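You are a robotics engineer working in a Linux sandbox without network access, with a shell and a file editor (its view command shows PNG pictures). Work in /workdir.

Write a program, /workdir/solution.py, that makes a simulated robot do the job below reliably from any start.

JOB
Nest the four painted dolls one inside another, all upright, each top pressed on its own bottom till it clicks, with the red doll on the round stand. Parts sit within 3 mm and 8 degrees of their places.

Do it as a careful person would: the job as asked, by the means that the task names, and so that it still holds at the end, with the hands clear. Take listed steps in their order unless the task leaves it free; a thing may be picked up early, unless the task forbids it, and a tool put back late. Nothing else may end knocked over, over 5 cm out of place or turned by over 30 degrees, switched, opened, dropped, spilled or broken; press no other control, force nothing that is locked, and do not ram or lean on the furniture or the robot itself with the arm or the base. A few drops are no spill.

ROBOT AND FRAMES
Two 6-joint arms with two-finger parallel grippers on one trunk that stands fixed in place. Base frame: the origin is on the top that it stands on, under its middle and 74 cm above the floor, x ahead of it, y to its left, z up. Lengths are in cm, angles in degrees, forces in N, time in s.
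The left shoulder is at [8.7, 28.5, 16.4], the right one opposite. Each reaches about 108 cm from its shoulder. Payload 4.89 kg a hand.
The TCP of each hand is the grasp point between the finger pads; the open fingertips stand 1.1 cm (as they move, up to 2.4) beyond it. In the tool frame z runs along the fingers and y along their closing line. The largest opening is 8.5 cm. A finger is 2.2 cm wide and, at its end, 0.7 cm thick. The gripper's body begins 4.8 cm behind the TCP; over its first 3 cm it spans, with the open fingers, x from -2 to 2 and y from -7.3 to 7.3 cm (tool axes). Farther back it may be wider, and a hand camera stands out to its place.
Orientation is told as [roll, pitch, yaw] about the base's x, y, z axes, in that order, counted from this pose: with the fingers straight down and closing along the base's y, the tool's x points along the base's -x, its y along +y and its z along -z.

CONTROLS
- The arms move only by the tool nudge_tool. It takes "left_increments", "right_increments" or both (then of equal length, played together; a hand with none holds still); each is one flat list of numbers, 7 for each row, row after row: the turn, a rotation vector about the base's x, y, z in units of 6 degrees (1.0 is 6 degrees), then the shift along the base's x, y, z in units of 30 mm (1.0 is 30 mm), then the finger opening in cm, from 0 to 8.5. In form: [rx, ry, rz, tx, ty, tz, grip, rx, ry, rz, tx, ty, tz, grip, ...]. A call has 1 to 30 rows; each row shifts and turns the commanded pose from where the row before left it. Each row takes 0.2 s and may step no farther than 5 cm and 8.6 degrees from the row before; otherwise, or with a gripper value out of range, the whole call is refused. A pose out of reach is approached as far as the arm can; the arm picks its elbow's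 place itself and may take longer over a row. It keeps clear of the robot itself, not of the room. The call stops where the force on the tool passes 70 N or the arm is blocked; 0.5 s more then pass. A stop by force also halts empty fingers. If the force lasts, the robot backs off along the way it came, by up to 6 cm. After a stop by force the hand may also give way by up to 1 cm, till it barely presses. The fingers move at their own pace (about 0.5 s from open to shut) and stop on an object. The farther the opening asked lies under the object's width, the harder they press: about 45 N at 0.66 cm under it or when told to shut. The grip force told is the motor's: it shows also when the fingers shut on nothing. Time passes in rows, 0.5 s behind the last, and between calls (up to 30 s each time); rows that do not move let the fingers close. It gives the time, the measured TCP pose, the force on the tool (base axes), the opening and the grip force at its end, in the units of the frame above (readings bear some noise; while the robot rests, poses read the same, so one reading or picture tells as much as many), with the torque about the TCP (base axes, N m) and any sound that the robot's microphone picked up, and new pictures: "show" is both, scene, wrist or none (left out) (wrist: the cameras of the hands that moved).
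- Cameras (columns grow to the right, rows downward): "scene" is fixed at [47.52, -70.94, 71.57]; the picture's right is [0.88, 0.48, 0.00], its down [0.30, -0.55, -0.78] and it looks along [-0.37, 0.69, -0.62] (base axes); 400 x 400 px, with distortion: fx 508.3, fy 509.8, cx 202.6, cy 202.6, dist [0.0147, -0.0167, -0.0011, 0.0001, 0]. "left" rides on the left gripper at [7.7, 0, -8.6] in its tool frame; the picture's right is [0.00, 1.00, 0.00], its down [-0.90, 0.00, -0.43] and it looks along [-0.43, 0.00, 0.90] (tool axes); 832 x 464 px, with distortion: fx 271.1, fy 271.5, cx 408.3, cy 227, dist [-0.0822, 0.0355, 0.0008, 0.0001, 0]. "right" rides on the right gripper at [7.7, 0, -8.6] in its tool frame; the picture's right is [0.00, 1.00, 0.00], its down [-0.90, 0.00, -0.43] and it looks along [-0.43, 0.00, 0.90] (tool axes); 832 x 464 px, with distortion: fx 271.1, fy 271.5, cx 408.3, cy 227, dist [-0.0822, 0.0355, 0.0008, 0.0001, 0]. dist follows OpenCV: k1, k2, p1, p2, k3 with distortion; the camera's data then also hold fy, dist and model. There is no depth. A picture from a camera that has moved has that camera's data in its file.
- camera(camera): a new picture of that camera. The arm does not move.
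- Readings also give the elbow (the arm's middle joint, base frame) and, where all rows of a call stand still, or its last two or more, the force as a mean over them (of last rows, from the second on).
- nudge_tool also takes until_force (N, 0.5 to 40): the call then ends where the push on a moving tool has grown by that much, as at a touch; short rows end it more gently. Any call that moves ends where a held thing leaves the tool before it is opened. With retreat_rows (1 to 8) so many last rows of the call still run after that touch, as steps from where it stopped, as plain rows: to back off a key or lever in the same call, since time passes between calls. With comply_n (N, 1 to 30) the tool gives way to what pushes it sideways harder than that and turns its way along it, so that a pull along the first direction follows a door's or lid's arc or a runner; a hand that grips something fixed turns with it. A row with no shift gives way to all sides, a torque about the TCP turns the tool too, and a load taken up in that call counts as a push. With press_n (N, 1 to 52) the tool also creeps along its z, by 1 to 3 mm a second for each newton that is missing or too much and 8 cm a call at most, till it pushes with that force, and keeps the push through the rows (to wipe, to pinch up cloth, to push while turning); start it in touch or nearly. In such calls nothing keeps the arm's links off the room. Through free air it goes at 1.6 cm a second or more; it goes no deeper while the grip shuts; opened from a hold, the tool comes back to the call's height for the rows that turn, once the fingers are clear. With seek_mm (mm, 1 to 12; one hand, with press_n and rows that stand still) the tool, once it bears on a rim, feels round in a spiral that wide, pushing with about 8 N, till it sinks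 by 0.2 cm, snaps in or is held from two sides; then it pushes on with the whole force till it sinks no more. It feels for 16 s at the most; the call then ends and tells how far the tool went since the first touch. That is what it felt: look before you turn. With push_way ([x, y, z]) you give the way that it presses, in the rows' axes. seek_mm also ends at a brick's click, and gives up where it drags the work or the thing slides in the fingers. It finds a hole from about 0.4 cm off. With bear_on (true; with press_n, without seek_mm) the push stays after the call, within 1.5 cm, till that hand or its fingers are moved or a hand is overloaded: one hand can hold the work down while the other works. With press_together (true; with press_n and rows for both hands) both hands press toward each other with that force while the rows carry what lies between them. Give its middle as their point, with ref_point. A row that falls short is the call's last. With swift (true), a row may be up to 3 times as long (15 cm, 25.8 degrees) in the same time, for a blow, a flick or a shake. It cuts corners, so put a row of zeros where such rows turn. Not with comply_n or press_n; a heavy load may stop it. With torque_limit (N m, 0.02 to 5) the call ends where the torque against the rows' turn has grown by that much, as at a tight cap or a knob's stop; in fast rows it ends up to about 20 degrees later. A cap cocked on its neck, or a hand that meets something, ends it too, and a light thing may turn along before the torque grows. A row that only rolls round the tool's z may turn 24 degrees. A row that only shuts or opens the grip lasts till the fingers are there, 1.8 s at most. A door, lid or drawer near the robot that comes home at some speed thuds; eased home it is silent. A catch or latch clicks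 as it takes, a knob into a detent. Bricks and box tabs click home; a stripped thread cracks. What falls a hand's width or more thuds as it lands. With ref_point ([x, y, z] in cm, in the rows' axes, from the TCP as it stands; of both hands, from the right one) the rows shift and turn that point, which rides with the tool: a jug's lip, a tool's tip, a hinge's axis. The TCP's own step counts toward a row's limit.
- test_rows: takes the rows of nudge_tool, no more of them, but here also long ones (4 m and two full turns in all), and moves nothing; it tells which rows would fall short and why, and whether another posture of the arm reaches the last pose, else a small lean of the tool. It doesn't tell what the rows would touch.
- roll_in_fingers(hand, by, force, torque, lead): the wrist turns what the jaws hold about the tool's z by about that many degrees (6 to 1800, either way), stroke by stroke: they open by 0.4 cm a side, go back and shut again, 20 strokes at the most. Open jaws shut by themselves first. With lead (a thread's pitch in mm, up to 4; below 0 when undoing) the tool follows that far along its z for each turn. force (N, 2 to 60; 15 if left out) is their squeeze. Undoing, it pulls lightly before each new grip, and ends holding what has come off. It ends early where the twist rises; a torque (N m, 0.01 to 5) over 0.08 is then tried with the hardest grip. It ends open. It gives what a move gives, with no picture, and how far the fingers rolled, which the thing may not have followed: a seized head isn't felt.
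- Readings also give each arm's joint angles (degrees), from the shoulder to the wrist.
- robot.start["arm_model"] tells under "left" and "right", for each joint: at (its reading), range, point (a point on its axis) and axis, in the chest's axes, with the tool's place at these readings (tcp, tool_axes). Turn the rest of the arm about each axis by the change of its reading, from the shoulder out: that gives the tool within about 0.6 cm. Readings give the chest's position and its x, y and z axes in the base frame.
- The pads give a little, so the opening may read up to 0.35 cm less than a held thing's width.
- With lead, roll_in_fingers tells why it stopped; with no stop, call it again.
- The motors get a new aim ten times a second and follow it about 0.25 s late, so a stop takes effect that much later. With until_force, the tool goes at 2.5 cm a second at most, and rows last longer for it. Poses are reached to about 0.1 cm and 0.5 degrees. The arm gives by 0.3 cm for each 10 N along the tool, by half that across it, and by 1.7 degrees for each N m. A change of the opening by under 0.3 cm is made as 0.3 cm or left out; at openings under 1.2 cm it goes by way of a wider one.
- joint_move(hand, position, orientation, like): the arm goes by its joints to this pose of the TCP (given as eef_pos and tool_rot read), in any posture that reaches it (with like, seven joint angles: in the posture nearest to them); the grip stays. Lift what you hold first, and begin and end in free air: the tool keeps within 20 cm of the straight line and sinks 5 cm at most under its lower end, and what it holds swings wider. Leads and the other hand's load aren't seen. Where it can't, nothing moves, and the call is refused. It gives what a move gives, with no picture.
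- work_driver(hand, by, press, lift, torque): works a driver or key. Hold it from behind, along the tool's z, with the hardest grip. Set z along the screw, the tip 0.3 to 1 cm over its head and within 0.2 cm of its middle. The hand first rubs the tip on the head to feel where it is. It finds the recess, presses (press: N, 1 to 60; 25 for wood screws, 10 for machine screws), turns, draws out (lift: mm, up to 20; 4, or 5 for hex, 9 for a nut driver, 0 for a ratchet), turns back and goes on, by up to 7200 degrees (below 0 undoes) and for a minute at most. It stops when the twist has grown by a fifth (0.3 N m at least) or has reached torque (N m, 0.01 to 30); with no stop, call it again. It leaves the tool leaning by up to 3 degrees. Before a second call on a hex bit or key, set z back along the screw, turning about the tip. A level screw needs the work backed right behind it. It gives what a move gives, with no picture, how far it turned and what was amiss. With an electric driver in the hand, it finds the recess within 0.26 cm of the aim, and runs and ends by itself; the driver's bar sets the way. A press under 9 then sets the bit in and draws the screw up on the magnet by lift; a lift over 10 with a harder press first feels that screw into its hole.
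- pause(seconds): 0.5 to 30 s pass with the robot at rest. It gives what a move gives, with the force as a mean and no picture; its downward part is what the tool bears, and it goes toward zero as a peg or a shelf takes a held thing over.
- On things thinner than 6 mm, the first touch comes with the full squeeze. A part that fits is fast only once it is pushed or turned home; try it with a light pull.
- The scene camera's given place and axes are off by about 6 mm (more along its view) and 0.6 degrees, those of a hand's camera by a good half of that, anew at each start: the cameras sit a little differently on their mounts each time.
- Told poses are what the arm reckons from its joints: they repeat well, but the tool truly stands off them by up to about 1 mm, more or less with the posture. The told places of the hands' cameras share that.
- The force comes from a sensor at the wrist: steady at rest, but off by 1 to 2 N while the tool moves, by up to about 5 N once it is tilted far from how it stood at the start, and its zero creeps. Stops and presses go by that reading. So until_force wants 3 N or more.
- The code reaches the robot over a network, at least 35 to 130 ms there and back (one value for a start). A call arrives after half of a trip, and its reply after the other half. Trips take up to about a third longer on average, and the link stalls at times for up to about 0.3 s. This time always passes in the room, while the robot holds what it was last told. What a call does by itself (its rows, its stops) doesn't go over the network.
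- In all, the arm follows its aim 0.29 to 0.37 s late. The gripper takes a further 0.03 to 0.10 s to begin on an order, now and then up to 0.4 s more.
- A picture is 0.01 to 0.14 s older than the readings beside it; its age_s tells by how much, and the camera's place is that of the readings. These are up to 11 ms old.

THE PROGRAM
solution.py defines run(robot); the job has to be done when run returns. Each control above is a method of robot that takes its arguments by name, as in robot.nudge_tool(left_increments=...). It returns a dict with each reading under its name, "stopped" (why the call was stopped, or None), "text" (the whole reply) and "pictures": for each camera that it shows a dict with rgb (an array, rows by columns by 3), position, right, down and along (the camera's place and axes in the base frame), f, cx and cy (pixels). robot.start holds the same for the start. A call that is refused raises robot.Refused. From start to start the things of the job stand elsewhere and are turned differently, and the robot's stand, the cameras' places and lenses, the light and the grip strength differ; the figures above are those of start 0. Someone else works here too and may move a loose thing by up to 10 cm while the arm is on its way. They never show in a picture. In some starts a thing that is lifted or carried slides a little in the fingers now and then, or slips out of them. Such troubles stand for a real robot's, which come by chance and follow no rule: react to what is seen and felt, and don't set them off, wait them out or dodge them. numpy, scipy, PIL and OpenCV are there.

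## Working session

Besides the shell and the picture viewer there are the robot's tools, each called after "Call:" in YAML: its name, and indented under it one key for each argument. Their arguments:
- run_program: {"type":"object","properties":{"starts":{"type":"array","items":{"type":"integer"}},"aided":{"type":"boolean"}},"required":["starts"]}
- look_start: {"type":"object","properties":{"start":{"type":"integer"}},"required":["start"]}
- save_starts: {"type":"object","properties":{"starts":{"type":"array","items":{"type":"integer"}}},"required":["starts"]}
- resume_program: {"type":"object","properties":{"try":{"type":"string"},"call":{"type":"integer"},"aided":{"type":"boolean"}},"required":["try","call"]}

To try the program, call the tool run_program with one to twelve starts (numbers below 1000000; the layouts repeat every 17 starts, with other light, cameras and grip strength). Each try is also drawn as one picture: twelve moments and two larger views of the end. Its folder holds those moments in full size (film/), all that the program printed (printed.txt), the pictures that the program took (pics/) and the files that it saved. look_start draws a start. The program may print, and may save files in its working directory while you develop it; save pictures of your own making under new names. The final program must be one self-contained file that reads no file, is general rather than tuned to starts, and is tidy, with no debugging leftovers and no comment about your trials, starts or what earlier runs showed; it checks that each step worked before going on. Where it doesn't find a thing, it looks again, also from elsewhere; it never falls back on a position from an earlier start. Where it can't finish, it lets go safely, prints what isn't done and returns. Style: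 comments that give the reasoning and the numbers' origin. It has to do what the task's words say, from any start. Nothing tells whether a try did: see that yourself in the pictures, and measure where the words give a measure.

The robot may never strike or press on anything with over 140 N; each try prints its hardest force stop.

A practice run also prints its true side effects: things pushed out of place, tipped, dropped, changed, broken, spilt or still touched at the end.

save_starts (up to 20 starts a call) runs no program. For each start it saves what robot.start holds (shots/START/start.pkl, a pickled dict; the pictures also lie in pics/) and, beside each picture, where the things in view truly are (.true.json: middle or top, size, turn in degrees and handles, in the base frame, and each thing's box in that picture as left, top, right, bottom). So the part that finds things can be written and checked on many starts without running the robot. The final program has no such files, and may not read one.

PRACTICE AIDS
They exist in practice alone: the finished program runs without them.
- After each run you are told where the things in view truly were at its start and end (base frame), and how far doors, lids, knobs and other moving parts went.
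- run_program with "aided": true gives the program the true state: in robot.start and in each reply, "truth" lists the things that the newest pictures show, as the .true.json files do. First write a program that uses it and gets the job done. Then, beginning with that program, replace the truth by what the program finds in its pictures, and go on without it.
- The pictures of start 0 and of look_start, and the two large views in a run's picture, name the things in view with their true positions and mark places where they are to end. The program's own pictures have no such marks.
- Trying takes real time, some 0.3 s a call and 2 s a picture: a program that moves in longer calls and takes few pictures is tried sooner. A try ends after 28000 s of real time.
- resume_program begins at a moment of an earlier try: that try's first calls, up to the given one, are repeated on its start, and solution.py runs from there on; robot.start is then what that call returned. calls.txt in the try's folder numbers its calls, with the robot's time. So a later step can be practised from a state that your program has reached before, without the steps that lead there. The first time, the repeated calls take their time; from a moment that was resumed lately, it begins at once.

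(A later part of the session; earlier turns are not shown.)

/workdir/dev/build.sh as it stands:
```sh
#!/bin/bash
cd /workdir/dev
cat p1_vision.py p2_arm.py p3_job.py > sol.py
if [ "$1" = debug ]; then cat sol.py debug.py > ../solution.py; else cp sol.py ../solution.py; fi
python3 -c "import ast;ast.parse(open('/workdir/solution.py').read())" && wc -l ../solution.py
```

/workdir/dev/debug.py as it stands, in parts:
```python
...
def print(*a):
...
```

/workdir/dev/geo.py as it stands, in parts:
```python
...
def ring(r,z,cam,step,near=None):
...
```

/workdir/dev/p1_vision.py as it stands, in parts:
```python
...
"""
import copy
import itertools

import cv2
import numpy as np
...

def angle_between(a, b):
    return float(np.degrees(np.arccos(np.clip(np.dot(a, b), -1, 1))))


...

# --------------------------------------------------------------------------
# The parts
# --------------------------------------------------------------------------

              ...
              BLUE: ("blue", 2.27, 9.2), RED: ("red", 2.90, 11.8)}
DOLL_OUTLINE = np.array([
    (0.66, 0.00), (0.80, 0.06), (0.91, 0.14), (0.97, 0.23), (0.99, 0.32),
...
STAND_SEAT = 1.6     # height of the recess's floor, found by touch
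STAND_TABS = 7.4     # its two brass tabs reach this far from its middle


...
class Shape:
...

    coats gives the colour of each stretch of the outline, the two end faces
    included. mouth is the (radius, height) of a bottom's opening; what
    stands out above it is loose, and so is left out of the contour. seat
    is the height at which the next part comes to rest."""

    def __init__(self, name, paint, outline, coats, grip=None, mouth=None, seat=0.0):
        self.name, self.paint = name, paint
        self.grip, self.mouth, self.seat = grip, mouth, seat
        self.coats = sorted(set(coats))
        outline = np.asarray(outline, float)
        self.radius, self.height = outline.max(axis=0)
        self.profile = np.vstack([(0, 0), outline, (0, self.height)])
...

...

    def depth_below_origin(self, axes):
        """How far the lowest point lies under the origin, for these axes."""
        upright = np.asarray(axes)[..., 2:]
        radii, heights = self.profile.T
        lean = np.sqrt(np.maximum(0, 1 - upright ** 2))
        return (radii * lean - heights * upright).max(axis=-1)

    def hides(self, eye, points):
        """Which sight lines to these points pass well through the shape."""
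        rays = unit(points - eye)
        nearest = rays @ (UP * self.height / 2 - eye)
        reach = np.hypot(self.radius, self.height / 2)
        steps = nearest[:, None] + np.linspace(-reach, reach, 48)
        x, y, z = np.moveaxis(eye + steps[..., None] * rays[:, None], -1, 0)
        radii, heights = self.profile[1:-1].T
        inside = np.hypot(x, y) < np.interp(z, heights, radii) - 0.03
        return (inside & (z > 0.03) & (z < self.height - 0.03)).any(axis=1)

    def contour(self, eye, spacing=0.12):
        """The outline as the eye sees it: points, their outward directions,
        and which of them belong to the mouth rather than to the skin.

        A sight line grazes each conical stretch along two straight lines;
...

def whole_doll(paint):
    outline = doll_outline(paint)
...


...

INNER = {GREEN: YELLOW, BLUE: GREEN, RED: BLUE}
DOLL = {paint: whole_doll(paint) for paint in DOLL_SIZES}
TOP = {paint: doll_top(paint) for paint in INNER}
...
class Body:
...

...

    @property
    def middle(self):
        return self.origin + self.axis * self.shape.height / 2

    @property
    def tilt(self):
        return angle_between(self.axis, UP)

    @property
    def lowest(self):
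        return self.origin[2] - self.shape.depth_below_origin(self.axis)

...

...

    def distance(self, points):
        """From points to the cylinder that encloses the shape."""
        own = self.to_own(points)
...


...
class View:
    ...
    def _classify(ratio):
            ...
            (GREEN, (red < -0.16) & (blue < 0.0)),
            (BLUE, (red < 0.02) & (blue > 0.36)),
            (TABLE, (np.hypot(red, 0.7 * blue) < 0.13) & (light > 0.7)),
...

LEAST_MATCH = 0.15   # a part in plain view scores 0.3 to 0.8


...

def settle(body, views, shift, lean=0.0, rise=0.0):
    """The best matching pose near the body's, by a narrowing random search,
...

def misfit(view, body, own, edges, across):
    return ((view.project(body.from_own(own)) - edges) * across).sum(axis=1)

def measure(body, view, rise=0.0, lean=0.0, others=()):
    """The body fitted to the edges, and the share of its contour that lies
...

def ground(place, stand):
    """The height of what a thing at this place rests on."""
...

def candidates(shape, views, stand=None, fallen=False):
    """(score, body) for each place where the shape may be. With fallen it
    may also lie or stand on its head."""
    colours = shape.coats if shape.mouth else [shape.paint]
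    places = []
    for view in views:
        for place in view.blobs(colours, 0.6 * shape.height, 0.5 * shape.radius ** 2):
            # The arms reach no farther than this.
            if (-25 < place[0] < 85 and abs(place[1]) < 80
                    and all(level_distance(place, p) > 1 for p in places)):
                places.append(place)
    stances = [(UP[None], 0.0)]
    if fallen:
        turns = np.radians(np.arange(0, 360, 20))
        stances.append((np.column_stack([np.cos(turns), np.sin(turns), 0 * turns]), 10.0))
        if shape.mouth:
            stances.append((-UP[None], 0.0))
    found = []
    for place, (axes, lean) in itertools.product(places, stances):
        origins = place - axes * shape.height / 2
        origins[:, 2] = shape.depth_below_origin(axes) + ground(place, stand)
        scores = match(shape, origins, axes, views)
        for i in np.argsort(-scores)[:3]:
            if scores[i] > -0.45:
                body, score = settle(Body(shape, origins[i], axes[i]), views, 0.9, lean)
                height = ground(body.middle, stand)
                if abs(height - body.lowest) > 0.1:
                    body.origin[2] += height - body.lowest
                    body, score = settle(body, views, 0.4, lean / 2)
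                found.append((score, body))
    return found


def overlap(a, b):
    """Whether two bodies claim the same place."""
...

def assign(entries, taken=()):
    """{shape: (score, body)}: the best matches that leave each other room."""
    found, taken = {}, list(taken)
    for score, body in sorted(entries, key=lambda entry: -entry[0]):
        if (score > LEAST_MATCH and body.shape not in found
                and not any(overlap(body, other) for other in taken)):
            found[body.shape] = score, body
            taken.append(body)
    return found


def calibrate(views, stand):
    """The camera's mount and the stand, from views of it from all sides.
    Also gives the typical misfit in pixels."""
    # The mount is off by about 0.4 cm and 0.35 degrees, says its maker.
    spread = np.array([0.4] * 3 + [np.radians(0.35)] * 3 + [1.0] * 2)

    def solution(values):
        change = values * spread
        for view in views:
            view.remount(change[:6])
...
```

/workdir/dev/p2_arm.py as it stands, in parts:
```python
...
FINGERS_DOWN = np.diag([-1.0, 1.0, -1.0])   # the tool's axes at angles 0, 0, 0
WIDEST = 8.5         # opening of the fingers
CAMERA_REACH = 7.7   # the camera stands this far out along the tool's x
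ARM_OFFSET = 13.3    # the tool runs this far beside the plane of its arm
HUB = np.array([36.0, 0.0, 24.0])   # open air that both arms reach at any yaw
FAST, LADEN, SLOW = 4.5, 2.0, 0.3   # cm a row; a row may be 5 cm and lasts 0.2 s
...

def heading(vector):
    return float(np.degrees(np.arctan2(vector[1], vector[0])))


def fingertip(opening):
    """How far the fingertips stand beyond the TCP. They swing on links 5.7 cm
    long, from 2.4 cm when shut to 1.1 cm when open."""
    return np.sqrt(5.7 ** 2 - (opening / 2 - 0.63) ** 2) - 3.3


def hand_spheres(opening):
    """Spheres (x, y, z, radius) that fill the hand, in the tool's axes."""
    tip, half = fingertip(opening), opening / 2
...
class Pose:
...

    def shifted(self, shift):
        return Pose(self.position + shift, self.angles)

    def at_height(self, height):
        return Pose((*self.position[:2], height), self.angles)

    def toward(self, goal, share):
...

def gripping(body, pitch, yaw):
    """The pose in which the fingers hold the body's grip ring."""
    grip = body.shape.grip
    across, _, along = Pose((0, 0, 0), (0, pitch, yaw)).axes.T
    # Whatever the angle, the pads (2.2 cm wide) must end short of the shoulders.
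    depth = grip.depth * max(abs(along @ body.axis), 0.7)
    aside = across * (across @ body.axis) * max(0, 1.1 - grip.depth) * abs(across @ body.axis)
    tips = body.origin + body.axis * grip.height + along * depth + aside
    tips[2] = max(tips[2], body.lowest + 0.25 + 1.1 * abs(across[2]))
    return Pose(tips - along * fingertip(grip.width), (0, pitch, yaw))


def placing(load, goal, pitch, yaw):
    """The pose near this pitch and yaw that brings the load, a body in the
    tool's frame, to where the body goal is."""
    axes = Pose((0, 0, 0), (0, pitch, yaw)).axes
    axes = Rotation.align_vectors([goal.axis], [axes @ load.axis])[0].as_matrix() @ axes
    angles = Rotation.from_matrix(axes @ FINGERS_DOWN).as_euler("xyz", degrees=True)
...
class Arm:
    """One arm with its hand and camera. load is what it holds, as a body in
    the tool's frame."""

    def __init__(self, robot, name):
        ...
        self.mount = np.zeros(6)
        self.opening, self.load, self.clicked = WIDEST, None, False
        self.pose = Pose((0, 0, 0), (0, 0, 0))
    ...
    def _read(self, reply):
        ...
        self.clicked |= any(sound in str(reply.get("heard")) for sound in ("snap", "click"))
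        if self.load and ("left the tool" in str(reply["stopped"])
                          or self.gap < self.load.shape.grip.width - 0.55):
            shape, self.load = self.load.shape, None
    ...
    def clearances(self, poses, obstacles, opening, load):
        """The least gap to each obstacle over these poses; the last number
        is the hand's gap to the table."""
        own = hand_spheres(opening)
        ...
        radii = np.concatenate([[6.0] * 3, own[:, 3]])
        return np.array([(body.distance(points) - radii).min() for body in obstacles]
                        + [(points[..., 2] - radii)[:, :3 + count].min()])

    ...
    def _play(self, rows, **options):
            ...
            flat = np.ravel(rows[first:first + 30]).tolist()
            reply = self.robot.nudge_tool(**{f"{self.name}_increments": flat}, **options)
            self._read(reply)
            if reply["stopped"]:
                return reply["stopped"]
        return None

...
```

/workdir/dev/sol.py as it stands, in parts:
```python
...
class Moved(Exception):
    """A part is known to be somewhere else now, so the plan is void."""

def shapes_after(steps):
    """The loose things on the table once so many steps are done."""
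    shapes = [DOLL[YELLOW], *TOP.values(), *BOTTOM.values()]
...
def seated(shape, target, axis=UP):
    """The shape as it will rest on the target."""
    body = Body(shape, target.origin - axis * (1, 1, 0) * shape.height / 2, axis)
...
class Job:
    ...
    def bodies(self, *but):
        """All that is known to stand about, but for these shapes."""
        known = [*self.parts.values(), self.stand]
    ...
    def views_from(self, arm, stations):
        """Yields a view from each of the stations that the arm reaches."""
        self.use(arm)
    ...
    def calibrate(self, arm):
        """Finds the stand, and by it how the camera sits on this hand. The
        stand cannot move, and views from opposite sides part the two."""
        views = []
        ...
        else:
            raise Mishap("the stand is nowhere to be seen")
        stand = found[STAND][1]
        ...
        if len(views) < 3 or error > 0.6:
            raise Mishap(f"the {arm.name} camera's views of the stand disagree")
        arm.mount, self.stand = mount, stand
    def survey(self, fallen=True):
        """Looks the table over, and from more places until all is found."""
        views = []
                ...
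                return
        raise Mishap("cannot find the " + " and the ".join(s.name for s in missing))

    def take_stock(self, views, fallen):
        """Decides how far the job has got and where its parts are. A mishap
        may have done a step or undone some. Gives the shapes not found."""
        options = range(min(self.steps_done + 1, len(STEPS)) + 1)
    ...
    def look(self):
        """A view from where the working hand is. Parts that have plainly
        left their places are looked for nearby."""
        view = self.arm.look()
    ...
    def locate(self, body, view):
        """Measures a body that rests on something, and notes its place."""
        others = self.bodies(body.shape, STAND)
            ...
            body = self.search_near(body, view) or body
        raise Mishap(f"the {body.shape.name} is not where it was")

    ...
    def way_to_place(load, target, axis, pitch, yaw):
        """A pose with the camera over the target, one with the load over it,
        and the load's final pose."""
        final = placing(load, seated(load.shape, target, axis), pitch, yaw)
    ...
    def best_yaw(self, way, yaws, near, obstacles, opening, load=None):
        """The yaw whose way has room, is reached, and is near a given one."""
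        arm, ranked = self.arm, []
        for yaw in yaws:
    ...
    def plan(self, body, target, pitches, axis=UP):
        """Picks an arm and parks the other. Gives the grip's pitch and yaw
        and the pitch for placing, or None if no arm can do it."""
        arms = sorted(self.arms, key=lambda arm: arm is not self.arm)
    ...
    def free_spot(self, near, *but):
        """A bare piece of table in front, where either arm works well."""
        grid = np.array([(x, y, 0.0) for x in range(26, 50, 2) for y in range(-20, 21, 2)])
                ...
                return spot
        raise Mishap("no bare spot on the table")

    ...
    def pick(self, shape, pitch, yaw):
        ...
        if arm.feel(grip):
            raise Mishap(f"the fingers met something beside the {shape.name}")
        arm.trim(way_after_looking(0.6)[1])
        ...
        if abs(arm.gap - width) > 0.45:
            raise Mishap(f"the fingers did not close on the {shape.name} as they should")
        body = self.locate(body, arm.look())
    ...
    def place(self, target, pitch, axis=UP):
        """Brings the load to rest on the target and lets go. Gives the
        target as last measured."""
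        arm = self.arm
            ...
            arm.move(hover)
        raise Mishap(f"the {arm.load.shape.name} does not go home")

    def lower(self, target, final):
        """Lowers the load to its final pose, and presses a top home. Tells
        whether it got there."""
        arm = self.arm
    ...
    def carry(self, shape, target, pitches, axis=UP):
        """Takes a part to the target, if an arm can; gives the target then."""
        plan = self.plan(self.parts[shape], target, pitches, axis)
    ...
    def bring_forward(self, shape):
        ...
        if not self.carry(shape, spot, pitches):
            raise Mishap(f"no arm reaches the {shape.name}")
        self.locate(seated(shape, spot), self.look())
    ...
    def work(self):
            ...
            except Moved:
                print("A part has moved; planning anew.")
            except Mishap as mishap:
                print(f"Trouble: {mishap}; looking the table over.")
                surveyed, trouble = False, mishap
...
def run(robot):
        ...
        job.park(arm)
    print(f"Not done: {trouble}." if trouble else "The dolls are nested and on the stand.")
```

```bash
cd /workdir/dev; cp p1_vision.py p1_old.py; cp p2_arm.py p2_old.py; cp p3_job.py p3_old.py; python3 - <<'E'
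s=open('p1_vision.py').read()
def rep(a,b,n=1):
    global s
    assert s.count(a)>=1,a
    s=s.replace(a,b) if n==0 else s.replace(a,b,n)
def between(a,b,new):
    global s
    i=s.index(a); j=s.index(b,i); s=s[:i]+new+s[j:]
rep('''import copy
import itertools
''','''import copy
import itertools
from contextlib import suppress
''')
rep('''def angle_between(a, b):''','''def heading(vector):
    return float(np.degrees(np.arctan2(vector[1], vector[0])))


def direction(tilt, headings):
    """Unit vectors at this angle from the vertical, toward these headings."""
    tilt, turn = np.radians(tilt), np.radians(headings)
    return np.stack([np.sin(tilt) * np.cos(turn), np.sin(tilt) * np.sin(turn),
                     np.cos(tilt) + 0 * turn], axis=-1)


def angle_between(a, b):''')
rep("STAND_TABS = 7.4     # its two brass tabs reach this far from its middle\n","")
between('''    coats gives the colour of each stretch''','''        self.coats = sorted''','''    coats gives the colour of each stretch of the outline, the two end faces
    included. grips tells where it is held when it stands and when it lies,
    and lying at what tilt it comes to rest on its side. mouth is the
    (radius, height) of a bottom's opening; what stands out above it is
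    loose, and so is left out of the contour. seat is the height at which
    the next part comes to rest."""

    def __init__(self, name, paint, outline, coats, grips=(), lying=90, mouth=None, seat=0.0):
        self.name, self.paint = name, paint
        self.grips, self.lying, self.mouth, self.seat = grips, lying, mouth, seat
''')
between('''    def depth_below_origin(self, axes):''','''    def hides(''','''    def depth_below_origin(self, axes):
        """How far the lowest point lies under the origin, for these axes."""
        upright = np.asarray(axes)[..., 2:]
        radii, heights = self.profile.T
        lean = np.sqrt(np.maximum(0, 1 - upright ** 2))
        return (radii * lean - heights * upright).max(axis=-1)

    def encloses(self, points, margin=0.0):
        x, y, z = np.moveaxis(points, -1, 0)
        radii, heights = self.profile[1:-1].T
        return ((np.hypot(x, y) < np.interp(z, heights, radii) - margin)
                & (z > margin) & (z < self.height - margin))

    def distance(self, points):
        """From points to the skin; below zero inside."""
        flat = np.stack([np.hypot(points[..., 0], points[..., 1]), points[..., 2]], axis=-1)
        offsets, steps = flat[..., None, :] - self.profile[:-1], np.diff(self.profile, axis=0)
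        share = np.clip((offsets * steps).sum(axis=-1) / self.lengths ** 2, 0, 1)
        gap = np.linalg.norm(offsets - share[..., None] * steps, axis=-1).min(axis=-1)
        return np.where(self.encloses(points), -gap, gap)

''')
between('''        x, y, z = np.moveaxis(eye + steps''','''    def contour(''','''        return self.encloses(eye + steps[..., None] * rays[:, None], 0.03).any(axis=1)

''')
between('''def whole_doll(paint):''','''INNER = {''','''def belly_grip(paint, level):
    """The belly is all but a cylinder from 0.3 to 0.45 of the height."""
    _, radius, height = DOLL_SIZES[paint]
    return Grip(level * height, 2 * radius, max(0.08 * height, 0.5))


def whole_doll(paint):
    outline = doll_outline(paint)
    coats = [WOOD if paint in INNER else paint] + [paint] * len(outline)
    return Shape(f"{DOLL_SIZES[paint][0]} doll", paint, outline, coats,
                 (head_grip(paint), belly_grip(paint, 0.44)), lying=93)


def doll_top(paint):
    """On its side a top rests on its shoulder and its head."""
    name, _, height = DOLL_SIZES[paint]
    outline = doll_outline(paint) - (0, SEAM * height)
    outline = outline[outline[:, 1] > -0.01]
    return Shape(f"{name} top", paint, outline, [HOLLOW] + [paint] * len(outline),
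                 [head_grip(paint, SEAM * height)] * 2, lying=103)


def doll_bottom(paint, inner=None):
    """A bottom, empty or with the inner doll standing in it."""
    name, radius, height = DOLL_SIZES[paint]
    outline = doll_outline(paint)
    outline = outline[outline[:, 1] < SEAM * height + 0.01]
    rim = SEAM * height + LIP_HEIGHT
    mouth = (radius - WALL, rim)
    coats = [WOOD] + [paint] * (len(outline) - 1) + [WOOD, WOOD, HOLLOW]
    outline = np.vstack([outline, (radius - LIP_TAPER, rim), mouth])
    if inner:
        doll = doll_outline(inner) + (0, FLOOR)
        upper = doll[doll[:, 1] > rim + 0.05]
        waist = np.interp(rim, doll[:, 1], doll[:, 0])
        outline = np.vstack([outline, (waist, rim + 0.01), upper])
        coats[-1:] = [inner] * (len(upper) + 2)
    return Shape(f"{name} bottom" + (" with a doll in it" if inner else ""),
                 paint, outline, coats, [belly_grip(paint, 0.37)] * 2,
                 90 if inner else 85, mouth, SEAM * height if inner else FLOOR)


''')
rep("INNER = {GREEN: YELLOW, BLUE: GREEN, RED: BLUE}\nDOLL =","DOLL =")
rep("DOLL_OUTLINE = np.array([","INNER = {GREEN: YELLOW, BLUE: GREEN, RED: BLUE}\nDOLL_OUTLINE = np.array([")
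rep('''    @property
    def lowest(self):''','''    @property
    def lies(self):
        return 45 < self.tilt < 135

    @property
    def grip(self):
        return self.shape.grips[self.lies]

    @property
    def lowest(self):''')
between('''    def distance(self, points):
        """From points to the cylinder''','''

# ------''','''    def shifted(self, shift):
        return Body(self.shape, self.origin + shift, self.axis)

    def distance(self, points):
        return self.shape.distance(self.to_own(points))
''')
rep("(BLUE, (red < 0.02) & (blue > 0.36)),","(BLUE, (red < 0.03) & (red + blue > 0.33)),    # not the arms' pale caps")
between('''def settle(''','''def misfit(''','''def settle(body, views, shift):
    """The best matching pose near the body's, by a narrowing random search
    over its place and heading, and its score."""
    shape, rng = body.shape, np.random.default_rng(0)
    middle, turn = body.middle, heading(body.axis)
    for narrowing in 0.68 ** np.arange(7 if body.lies else 5):
        noise = rng.normal(size=(40, 3)) * narrowing
        noise[0] = 0
        middles, turns = middle + noise * (shift, shift, 0), turn + 15 * noise[:, 2]
        axes = direction(body.tilt, turns)
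        origins = middles - axes * shape.height / 2
        scores = match(shape, origins, axes, views)
        best = np.argsort(-scores)[:4]
        middle, turn = middles[best].mean(axis=0), turns[best].mean()
    return Body(shape, origins[best[0]], axes[best[0]]), float(scores[best[0]])


''')
between('''def measure(''','''def ground(''','''def measure(body, view, others=(), spread=(0.5, 0.5, 0, 10)):
    """The body fitted to the edges, and the share of its contour that lies
    on one. spread tells how unsure its x, y, z and heading are."""
    def posed(values):
        change = values * spread
        axis = direction(body.tilt, heading(body.axis) + change[3])
        return Body(body.shape, body.middle + change[:3] - axis * body.shape.height / 2, axis)

    values = np.zeros(4)
    for reach in (4, 3, 2):
        *trace, tried = view.edges(posed(values), reach, others)
        if len(trace[0]) < 12:
            return body, 0.0
        values = least_squares(
            lambda v: np.concatenate([misfit(view, posed(v), *trace), v]),
            values, loss="cauchy", f_scale=reach / 4, max_nfev=12).x
    # A pixel, or in close views the 0.06 cm to which the outline is known.
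    allowed = max(1, 0.06 * view.picture["f"] / np.linalg.norm(body.middle - view.eye))
    return posed(values), (np.abs(misfit(view, posed(values), *trace)) < allowed).sum() / tried


''')
between('''def candidates(''','''def overlap(''','''def candidates(shape, views, stand=None, fallen=False):
    """(score, body) for each place where the shape may be. With fallen it
    may also lie, or as a bottom stand on its mouth."""
    colours = shape.coats if shape.mouth else [shape.paint]
    places = []
    for view in views:
        for place in view.blobs(colours, 0.6 * shape.height, 0.5 * shape.radius ** 2):
            if (np.all(np.abs(place[:2] - WORK_MIDDLE) < WORK_REACH)
                    and all(level_distance(place, p) > 1 for p in places)):
                places.append(place)
    stances = [UP[None]]
    if fallen:
        stances.append(direction(shape.lying, np.arange(0, 360, 30)))
        if shape in BOTTOM.values():
            stances.append(-UP[None])
    found = []
    for place, axes in itertools.product(places, stances):
        origins = place - axes * shape.height / 2
        origins[:, 2] = shape.depth_below_origin(axes) + ground(place, stand)
        scores = match(shape, origins, axes, views)
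        for i in np.argsort(-scores)[:3]:
            if scores[i] > -0.45:
                body, score = settle(Body(shape, origins[i], axes[i]), views, 0.9)
                rise = ground(body.middle, stand) - body.lowest
                if abs(rise) > 0.1:
                    body, score = settle(body.shifted(UP * rise), views, 0.4)
                found.append((score, body))
    return found


''')
rep('''LEAST_MATCH = 0.15   # a part in plain view scores 0.3 to 0.8
''','''LEAST_MATCH = 0.2    # a part in plain view scores 0.4 to 0.9
# The work lies between and ahead of the arms' feet; the painter's things
# stand farther out to the sides.
WORK_MIDDLE, WORK_REACH = np.array([30, 0]), np.array([50, 58])
''')
between('''def assign(''','''def calibrate(''','''def assign(entries, taken=()):
    """{shape: (score, body)}: the best set of matches that leave each other
    room. Each is tried first in turn, as a top and a bottom look alike."""
    entries = sorted((entry for entry in entries if entry[0] > LEAST_MATCH
                      and not any(overlap(entry[1], body) for body in taken)),
                     key=lambda entry: -entry[0])

    def chosen(first):
        found = {}
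        for score, body in [first] + entries:
            if body.shape not in found and not any(
                    overlap(body, other) for _, other in found.values()):
                found[body.shape] = score, body
        return found

    return max(map(chosen, entries), default={},
               key=lambda found: sum(score for score, _ in found.values()))


''')
open('p1_vision.py','w').write(s)
E
python3 - <<'E'
s=open('/workdir/dev/p2_arm.py').read()
def rep(a,b):
    global s
    assert s.count(a)==1,(a,s.count(a))
    s=s.replace(a,b)
def between(a,b,new):
    global s
    i=s.index(a); j=s.index(b,i); s=s[:i]+new+s[j:]
between('def heading(vector):','def fingertip(','')
between('def gripping(','def placing(','''def gripping(body, pitch, yaw):
    """The pose in which the fingers hold the body's grip ring."""
    grip = body.grip
    across, _, along = Pose((0, 0, 0), (0, pitch, yaw)).axes.T
    # Whatever the angle, the pads must end short of the shoulders.
    depth = grip.depth * max(abs(along @ body.axis), 0.7)
    slant = across @ body.axis
    aside = slant * abs(slant) * max(0, PAD - grip.depth)
    tips = body.origin + body.axis * grip.height + along * depth + across * aside
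    # A leaning pad moves up along its end until its lower corner is clear.
    lack = body.lowest + 0.3 + PAD * abs(across[2]) - tips[2]
    if lack > 0 and pitch:
        tips += across * lack / across[2]
    return Pose(tips - along * fingertip(grip.width), (0, pitch, yaw))


''')
rep('''WIDEST = 8.5         # opening of the fingers
''','''WIDEST = 8.5         # opening of the fingers
PAD = 1.1            # half the width of a finger
PLAY = 1.5           # the fingers pass a part opened this much wider than it
''')
rep('''    """One arm with its hand and camera. load is what it holds, as a body in
    the tool's frame."""''','''    """One arm with its hand and camera. load is what it holds, as a body in
    the tool's frame, and width how wide that is between the pads."""''')
rep("self.opening, self.load, self.clicked = WIDEST, None, False","self.opening, self.load, self.width, self.clicked = WIDEST, None, 0.0, False")
rep('''        if self.load and ("left the tool" in str(reply["stopped"])
                          or self.gap < self.load.shape.grip.width - 0.55):''','''        if self.load and ("left the tool" in str(reply["stopped"]) or self.gap < self.width - 0.55):''')
rep('''        """The least gap to each obstacle over these poses; the last number
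        is the hand's gap to the table."""''','''        """The least gap to each obstacle over these poses, followed by the
        hand's gap to the table, and by that gap with the load counted in."""''')
rep('''        return np.array([(body.distance(points) - radii).min() for body in obstacles]
                        + [(points[..., 2] - radii)[:, :3 + count].min()])''','''        heights = points[..., 2] - radii
        return np.array([(body.distance(points) - radii).min() for body in obstacles]
                        + [heights[:, :3 + count].min(), heights.min()])''')
rep('''            reply = self.robot.nudge_tool(**{f"{self.name}_increments": flat}, **options)
''','''            try:
                reply = self.robot.nudge_tool(**{f"{self.name}_increments": flat}, **options)
            except self.robot.Refused as refusal:
                raise Mishap(f"a move of the {self.name} arm was refused") from refusal
''')
open('/workdir/dev/p2_arm.py','w').write(s)
E
cat > /workdir/dev/p3_job.py <<'E'


# --------------------------------------------------------------------------
# The job
# --------------------------------------------------------------------------

# Each step joins a part to a target and so makes a new shape.
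STEPS = [step for paint, inner in INNER.items() for step in (
    (DOLL[inner], BOTTOM[paint], FILLED[paint]), (TOP[paint], FILLED[paint], DOLL[paint]))]

# Places from which the cameras look straight down (at a pitch of 25 degrees)
# from about 41 cm: (x, y toward the arm's own side, yaw toward that side).
STATIONS = [(48, 16, 0), (24, 10, 0)]
MORE_STATIONS = [(66, 14, 0), (50, 44, 0), (18, -4, -60), (34, 22, -100)]
MAST = (3, 0)           # its bracket hides the table from a camera above it
HARDEST_PUSH = 50.0     # push fits take up to 45 N
OFF_CENTRE = 0.17       # of the 0.3 cm allowed; the rest is left for measuring
PATIENCE = 14           # rounds without headway before the job is given up


class Moved(Exception):
    """A part is known to be somewhere else now, so the plan is void."""


def shapes_after(steps):
    """The loose things on the table once so many steps are done."""
    shapes = [DOLL[YELLOW], *TOP.values(), *BOTTOM.values()]
    for part, target, result in STEPS[:steps]:
        shapes = [s for s in shapes if s not in (part, target)] + [result]
    return shapes


def seated(shape, target, axis=UP):
    """The shape as it will rest on the target."""
    body = Body(shape, target.origin - axis * (1, 1, 0) * shape.height / 2, axis)
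    return body.shifted(UP * (target.shape.seat + shape.depth_below_origin(axis)))


def way_to_grip(body, pitch, yaw):
    """A pose to look from, with the fingertips well above the body, and the
    grip below it."""
    grip = gripping(body, pitch, yaw)
    return [grip.at_height(body.highest + 6.0), grip]


def way_to_place(load, target, axis, pitch, yaw):
    """A pose with the camera over the target, one with the load over it,
    and the load's final pose."""
    final = placing(load, seated(load.shape, target, axis), pitch, yaw)
    hover = final.shifted(UP * (target.shape.height - target.shape.seat + 1.5))
    back = 0 if target.shape is BARE else CAMERA_REACH
    return [hover.shifted(-back * final.axes[:, 0] * (1, 1, 0)), hover, final]


def way_to_push(body, way, yaw):
    """Shut fingers come down 1 cm behind a lying body and shove it 4 cm."""
    behind = body.middle - way * (body.shape.height / 2 + 0.3 * body.shape.radius + PAD + 1)
    start = Pose(behind, (0, 0, yaw)).at_height(body.lowest + 0.5 + fingertip(0))
    return [start.at_height(body.highest + 6.0), start, start.shifted(5 * way)]


def turning_pitches(tilt_before, tilt_after):
    """Pitches for taking and giving that tip a part so. They share the turn,
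    since a level hand could not get down to the table."""
    return [(give + tilt_before - tilt_after, give) for give in (-40, -32, -48)]


class Job:
    def __init__(self, robot):
        self.arms = [Arm(robot, name) for name in SIDES]
        self.arm = self.arms[0]
        self.steps_done = 0
        self.tops_home = 0      # how many tops were heard to click
        self.centred = False    # whether the red doll was seen on its place
        self.parts = {}         # shape -> body, for all that is not in a hand
        self.stand = None
        self.overview = []      # the views of the last survey
        self.staged = set()     # shapes brought to a bare spot since then
        self.setbacks = 0       # mishaps since the last headway

    def bodies(self, *but):
        """All that is known to stand about, but for these shapes."""
        known = [*self.parts.values(), self.stand]
        return [body for body in known if body and body.shape not in but]

    def each_arm(self):
        """Yields the arms, the working one first, with the other one parked."""
        for arm in sorted(self.arms, key=lambda arm: arm is not self.arm):
            self.use(arm)
            yield arm

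    def use(self, arm):
        for other in self.arms:
            if other is not arm:
                self.park(other)
        self.arm = arm

    def park(self, arm):
        if level_distance(arm.pose.position, arm.parking.position) > 1:
            arm.travel(arm.parking, self.bodies())

    # Looking

    def views_from(self, stations):
        """Yields a view from each of the stations that the arm reaches."""
        arm = self.arm
        for x, y, yaw in stations:
            with suppress(Mishap):
                arm.travel(Pose((x, y * arm.side, 30), (0, 25, yaw * arm.side)), self.bodies())
                if arm.opening < WIDEST:
                    arm.set_fingers(WIDEST)
                yield arm.look()

    def calibrate(self, arm):
        """Finds the stand, and by it how the camera sits on this hand. The
        stand cannot move, and views from opposite sides part the two."""
        self.use(arm)
        views = []
        for view in self.views_from(STATIONS + MORE_STATIONS):
            views.append(view)
            found = assign(candidates(STAND, views))
            if found and found[STAND][0] > 0.6:
                break
        else:
            raise Mishap("the stand is nowhere to be seen")
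        stand = found[STAND][1]
        # All poses keep the fingertips above the tallest loose part (6.8 cm).
        for turn, height, back in ((100, 20, 2), (30, 13, 4), (-40, 22, 9), (-110, 13, 4)):
            pose = Pose(stand.origin + UP * height, (0, 0, arm.bearing(stand.origin) + turn))
            for pose in (pose.shifted(-back * pose.axes[:, 0]), pose):
                if arm.can_work([pose], [stand], arm.gap):
                    arm.travel(pose, [stand])
                    views.append(arm.look())
                    break
        views = [view for view in views if settle(stand, [view], 0.6)[1] > 0.5]
        if len(views) < 3:
            raise Mishap(f"the {arm.name} camera has too few views of the stand")
        mount, stand, error = calibrate(views, stand)
        if error > 0.6:
            raise Mishap(f"the {arm.name} camera's views of the stand disagree")
        arm.mount, self.stand = mount, stand

    def survey(self):
        """Looks the table over, and from more places until all is found."""
        self.overview, self.staged, self.centred = [], set(), False
        for stations in (STATIONS, MORE_STATIONS):
            for _ in self.each_arm():
                self.overview += self.views_from(stations)
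            missing = self.take_stock(self.overview)
            if not missing:
                return
        raise Mishap("cannot find the " + " and the ".join(s.name for s in missing))

    def take_stock(self, views):
        """Decides how far the job has got and where its parts are. A mishap
        may have done a step or undone some. Gives the shapes not found."""
        options = range(len(STEPS) + 1)[max(0, self.steps_done - 3):self.steps_done + 2]
        entries = {shape: candidates(shape, views, self.stand, fallen=self.setbacks > 0)
                   for shape in {s for steps in options for s in shapes_after(steps)}}

        def reading(steps):
            shapes = shapes_after(steps)
            found = assign([entry for shape in shapes for entry in entries[shape]])
            worth = sum(found[s][0] - LEAST_MATCH if s in found else -0.6 for s in shapes)
            return worth + 0.1 * (steps == self.steps_done), steps, found

        _, steps, found = max(map(reading, options), key=lambda r: r[0])
        self.parts = {shape: body for shape, (_, body) in found.items()}
        missing = [shape for shape in shapes_after(steps) if shape not in found]
        if not missing:
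            self.steps_done = steps
        return missing

    def look(self):
        """A view from where the working hand is. Parts that have plainly
        left their places are looked for nearby."""
        view = self.arm.look()
        table = view.without(self.arm.held) if self.arm.load else view
        for shape, body in self.parts.items():
            if view.shows(view.project(body.middle), 20) and agreement(body, [table]) < -0.3:
                self.parts[shape] = self.search_near(body, table)
        return view

    def search_near(self, body, view):
        """The best match within the 10 cm by which somebody may move a
        thing, or else the body as it was."""
        entries = [entry for entry in candidates(body.shape, [view], self.stand, fallen=True)
                   if level_distance(entry[1].middle, body.middle) < 12]
        # Where the view leaves it open, it has kept its stance.
        entries = [(score - 0.1 * (abs(match.tilt - body.tilt) > 45), match)
                   for score, match in entries]
        found = assign(entries, self.bodies(body.shape, STAND))
        return found[body.shape][1] if found else body

    def locate(self, body, view):
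        """Measures a body that rests on something, and notes its place."""
        others = self.bodies(body.shape, STAND)
        if self.arm.load:
            view = view.without(self.arm.held)
            others.append(self.arm.held)
        for _ in range(2):
            guess, score = settle(body, [view], 0.3)
            fitted, share = measure(guess, view, others)
            if score > LEAST_MATCH / 2 and share > 0.4:
                if body.shape is not STAND:
                    self.parts[body.shape] = fitted
                return fitted
            body = self.search_near(body, view)
        raise Mishap(f"the {body.shape.name} is not where it was")

    def check_load(self, view):
        """Follows the load if it has slid down in the fingers."""
        arm, others = self.arm, self.bodies(STAND)
        _, share = measure(arm.held, view, others, spread=(0, 0, 0.02, 0))
        slid, slid_share = max((measure(arm.held.shifted(-UP * slide), view, others, (0, 0, 0.5, 0))
                                for slide in (0, 0.35, 0.7)), key=lambda fit: fit[1])
        if slid_share > max(share + 0.2, 0.5):
            arm.load = arm.pose.to_tool(slid)
        elif share < 0.3 and agreement(arm.held, [view]) < LEAST_MATCH:
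            raise Mishap(f"the {arm.load.shape.name} has shifted in the fingers")

    # Planning

    def best_yaw(self, way, yaws, near, obstacles, opening, load=None):
        """The yaw whose way has room, is reached, and is near a given one.
        After a mishap other sides are tried."""
        arm, ranked = self.arm, []
        near += (0, 0, 90, -90)[self.setbacks % 4]
        for yaw in yaws:
            path = way(yaw)
            room = arm.clearances(sample_path(path[:1] + path, 1.5, 15), obstacles, opening, load)
            off = abs(yaw - arm.bearing(path[-1].position))
            camera = path[0].position + CAMERA_REACH * path[0].axes[:, 0]
            if room[:-1].min() > 0.1 and off < 165:
                ranked.append((abs(yaw - near) + 0.5 * off - 200 * room[:-2].min(initial=1.5)
                               + 200 * (level_distance(camera, MAST) < 11), yaw, path))
        for _, yaw, path in sorted(ranked, key=lambda entry: entry[0]):
            if arm.can_work(path, obstacles, opening, load):
                return yaw
        return None

    def yaws_at(self, place, headings=None):
        """These headings as the wrist takes them there, or a choice all round."""
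        bearing = self.arm.bearing(place)
        if headings is None:
            return bearing + np.arange(-150, 151, 20)
        return unwrap(np.array(headings, float), bearing)

    def plan_grip(self, body, pitch):
        """A lying body is gripped across, any other from any side."""
        headings = None
        if body.lies:
            headings = heading(body.axis) + np.array([0] if pitch else [0, 180])
        return self.best_yaw(lambda yaw: way_to_grip(body, pitch, yaw),
                             self.yaws_at(body.middle, headings), self.arm.pose.angles[2],
                             self.bodies(body.shape), body.grip.width + PLAY)

    def plan_place(self, load, width, target, axis, pitch, near):
        headings = None
        if axis[2] < 0.5:
            headings = [heading(axis) - heading(Pose((0, 0, 0), (0, pitch, 0)).axes @ load.axis)]
        beneath = [STAND] if target.lowest > 1 else []
        return self.best_yaw(lambda yaw: way_to_place(load, target, axis, pitch, yaw),
                             self.yaws_at(target.origin, headings), near,
                             self.bodies(load.shape, target.shape, *beneath), width + PLAY, load)

    def plan(self, body, target, pitches, axis=UP):
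        """Picks an arm and parks the other. Gives the grip's pitch and yaw
        and the pitch for placing, or None if no arm can do it."""
        for _ in self.each_arm():
            for take, give in pitches:
                yaw = self.plan_grip(body, take)
                if yaw is None:
                    continue
                load = gripping(body, take, yaw).to_tool(body)
                if self.plan_place(load, body.grip.width, target, axis, give, yaw) is not None:
                    return take, yaw, give
        return None

    def free_spot(self, near, *but):
        """A bare piece of table in front, where either arm works well."""
        grid = np.array([(x, y, 0.0) for x in range(26, 50, 2) for y in range(-20, 21, 2)])
        room = np.min([body.distance(grid) for body in self.bodies(*but)], axis=0)
        cost = np.linalg.norm(grid - near, axis=1) - 10 * np.minimum(room, 8.0)
        for place in grid[np.argsort(cost)]:
            spot = Body(BARE, place)
            disc = spot.from_own(BARE.spots)
            if any((view.colours_at(view.project(disc)) == TABLE).mean() > 0.7
                   for view in self.overview):
                return spot
        raise Mishap("no bare spot on the table")

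    # Handling

    def grasp(self, shape, pitch, yaw):
        """Closes the fingers on a part, looking at it on the way down, and
        measures how it sits in them."""
        arm, body = self.arm, self.parts[shape]
        width = body.grip.width

        def way_as_seen(view, allowed):
            nonlocal body, yaw
            before, body = body, self.locate(self.parts[shape], view)
            if (level_distance(before.middle, body.middle) > allowed
                    or angle_between(before.axis, body.axis) > 20):
                raise Moved
            if body.lies:
                yaw += unwrap(heading(body.axis) - heading(before.axis), 0)
            return way_to_grip(body, pitch, yaw)

        arm.travel(way_to_grip(body, pitch, yaw)[0], self.bodies())
        arm.set_fingers(width + PLAY)
        view = self.look()
        if body.lies:   # head and foot are told apart better from here
            self.parts[shape] = self.search_near(body, view)
        above, grip = way_as_seen(view, 1.5)
        arm.move(above)
        if arm.feel(grip):
            raise Mishap(f"the fingers met something beside the {shape.name}")
        arm.trim(way_as_seen(self.look(), 0.6)[1])
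        arm.set_fingers(width + 0.3)    # so that the pads arrive gently
        arm.set_fingers(width - 0.7)    # the full squeeze
        if abs(arm.gap - width) > 0.45:
            raise Mishap(f"the fingers did not close on the {shape.name} as they should")
        arm.load, arm.width = arm.pose.to_tool(self.locate(body, arm.look())), width
        del self.parts[shape]

    def place(self, target, pitch, axis=UP):
        """Brings the load to rest on the target and lets go. Gives the
        target as last measured."""
        arm = self.arm
        for _ in range(4):
            yaw = self.plan_place(arm.load, arm.width, target, axis, pitch, arm.pose.angles[2])
            if yaw is None or target.tilt > 45:
                raise Mishap(f"cannot get at the {target.shape.name}")
            arm.travel(way_to_place(arm.load, target, axis, pitch, yaw)[0], self.bodies())
            view = self.look()
            self.check_load(view)
            if target.shape is not BARE:
                before, target = target, self.locate(target, view)
                if level_distance(before.origin, target.origin) > 1.5 or target.tilt > 45:
                    continue
            _, hover, final = way_to_place(arm.load, target, axis, pitch, yaw)
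            arm.move(hover)
            if target.shape.mouth:
                seen = self.locate(target, self.look())
                if level_distance(seen.origin, target.origin) > 0.3:
                    target = seen
                    continue
            if self.lower(target, final):
                self.release()
                return target
            arm.move(hover)
        raise Mishap(f"the {arm.load.shape.name} does not go home")

    def lower(self, target, final):
        """Lowers the load to its final pose, and presses a top home. Tells
        whether it got there."""
        arm = self.arm
        is_top = target.shape in FILLED.values()
        arm.wait(0.5)
        weight = arm.lift
        # Stop for a last correction just before the load meets the lip.
        last = final.shifted(UP * 0.5 + UP * (
            LIP_HEIGHT if is_top else target.shape.height - target.shape.seat))
        arm.trim(final.at_height(arm.pose.position[2]))
        if arm.feel(last):
            return False
        arm.trim(last)
        touched = arm.feel(final.shifted(-UP * 1.2), SLOW)
        # A top that stays 0.5 cm high is on the lip's edge, not round it; a
        # doll on that edge stays nearly 3 cm high.
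        if not arm.clicked and (not touched or arm.pose.position[2] - final.position[2]
                                > (0.45 if is_top else 1.2)):
            return False
        if is_top:
            self.press(final, weight)
        self.ease_off(final, weight)
        return arm.clicked or not is_top

    def press(self, final, weight):
        """Pushes down until the top clicks. Each 0.2 cm add 4 to 7 N, and the
        arm also gives sideways under them."""
        arm = self.arm
        while (not arm.clicked and arm.lift - weight < HARDEST_PUSH
               and arm.pose.position[2] > final.position[2] - 1.5):
            arm.opening = 0.0   # keeps the squeeze if the head gives way
            arm.nudge((*np.clip(final.position - arm.pose.position, -0.1, 0.1)[:2], -0.2))

    def ease_off(self, final, weight):
        """Takes the push away, so that nothing springs when the fingers open."""
        arm = self.arm
        for _ in range(12):
            if arm.lift - weight < 2.5:
                break
            arm.nudge((*np.clip(final.position - arm.pose.position, -0.1, 0.1)[:2],
                       np.clip(0.025 * (arm.lift - weight), 0.1, 0.3)))

    def release(self):
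        arm = self.arm
        body, arm.load = arm.held, None
        arm.set_fingers(arm.width + PLAY)
        arm.move(arm.pose.at_height(body.highest + 6.0))

    def carry(self, shape, target, pitches=((0, 0),), axis=UP):
        """Takes a part to the target, if an arm can; gives the target then."""
        plan = self.plan(self.parts[shape], target, pitches, axis)
        if plan is None:
            return None
        take, yaw, give = plan
        self.grasp(shape, take, yaw)
        self.arm.rise(2.0)
        return self.place(target, give, axis)

    def free_hand(self):
        """Sets down by touch what is still held, and lifts the hand clear."""
        arm = self.arm
        if arm.load:
            with suppress(Mishap):
                held = arm.held
                beneath = [body.highest for body in self.bodies()
                           if level_distance(body.middle, held.middle)
                           < body.shape.radius + held.shape.radius + 1]
                arm.rise(max(beneath, default=0) + 2 - held.lowest)
                shift = (self.free_spot(held.middle).origin - held.middle) * (1, 1, 0)
                shift[2] = 2 - arm.held.lowest
                arm.travel(arm.within_turn(arm.pose.position + shift, arm.pose.angles),
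                           self.bodies())
        with suppress(Mishap):
            if arm.load:
                arm.feel(arm.pose.at_height(fingertip(arm.gap) + 0.3), SLOW)
        arm.load = None
        with suppress(Mishap):
            if arm.gap > arm.opening + 0.1:
                arm.set_fingers(arm.gap + PLAY)
            if arm.pose.position[2] < 17:
                arm.move(arm.pose.at_height(18))

    # The steps

    def bring_forward(self, shape, pitches=None, axis=UP):
        """Puts a part on a bare spot in front; tells whether an arm could.
        Near an arm's own foot only a leaning hand gets there."""
        spot = self.free_spot(self.parts[shape].middle, shape)
        if not self.carry(shape, spot, pitches or [(p, p) for p in (0, 25, 45, -25)], axis):
            return False
        self.staged.add(shape)
        self.locate(seated(shape, spot, axis), self.look())
        return True

    def stand_up(self, body):
        """Stands a fallen part up. If the leaning hand cannot get at it, it is
        first laid where the hand can, or pushed out of a tight corner."""
        shape = body.shape
        upright = turning_pitches(shape.lying, 0)
        if body.lies and self.bring_forward(shape, upright):
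            return
        spot = self.free_spot(body.middle, shape)
        axes = direction(shape.lying, [0, 45, -45, 90, -90, 135, -135])
        axis = next((axis for axis in axes if self.plan_grip(
            seated(shape, spot, axis), upright[0][0]) is not None), axes[0])
        pitches = [(0, 0), (25, 25)] if body.lies else turning_pitches(180, shape.lying)
        if not self.bring_forward(shape, pitches, axis):
            self.push_clear(body)

    def push_clear(self, body):
        """Pushes a part lengthwise, so that it slides and does not roll."""
        others = self.bodies(body.shape)
        ways = direction(90, heading(body.axis) + np.array([0, 180, 15, 195, -15, 165]))
        ways = sorted(ways, key=lambda way: -min(
            other.distance(body.middle + 5 * way) for other in others))
        for arm, way in ((arm, way) for arm in self.each_arm() for way in ways):
            yaws = self.yaws_at(body.middle, heading(way) + np.arange(0, 360, 90))
            yaw = self.best_yaw(lambda yaw: way_to_push(body, way, yaw), yaws,
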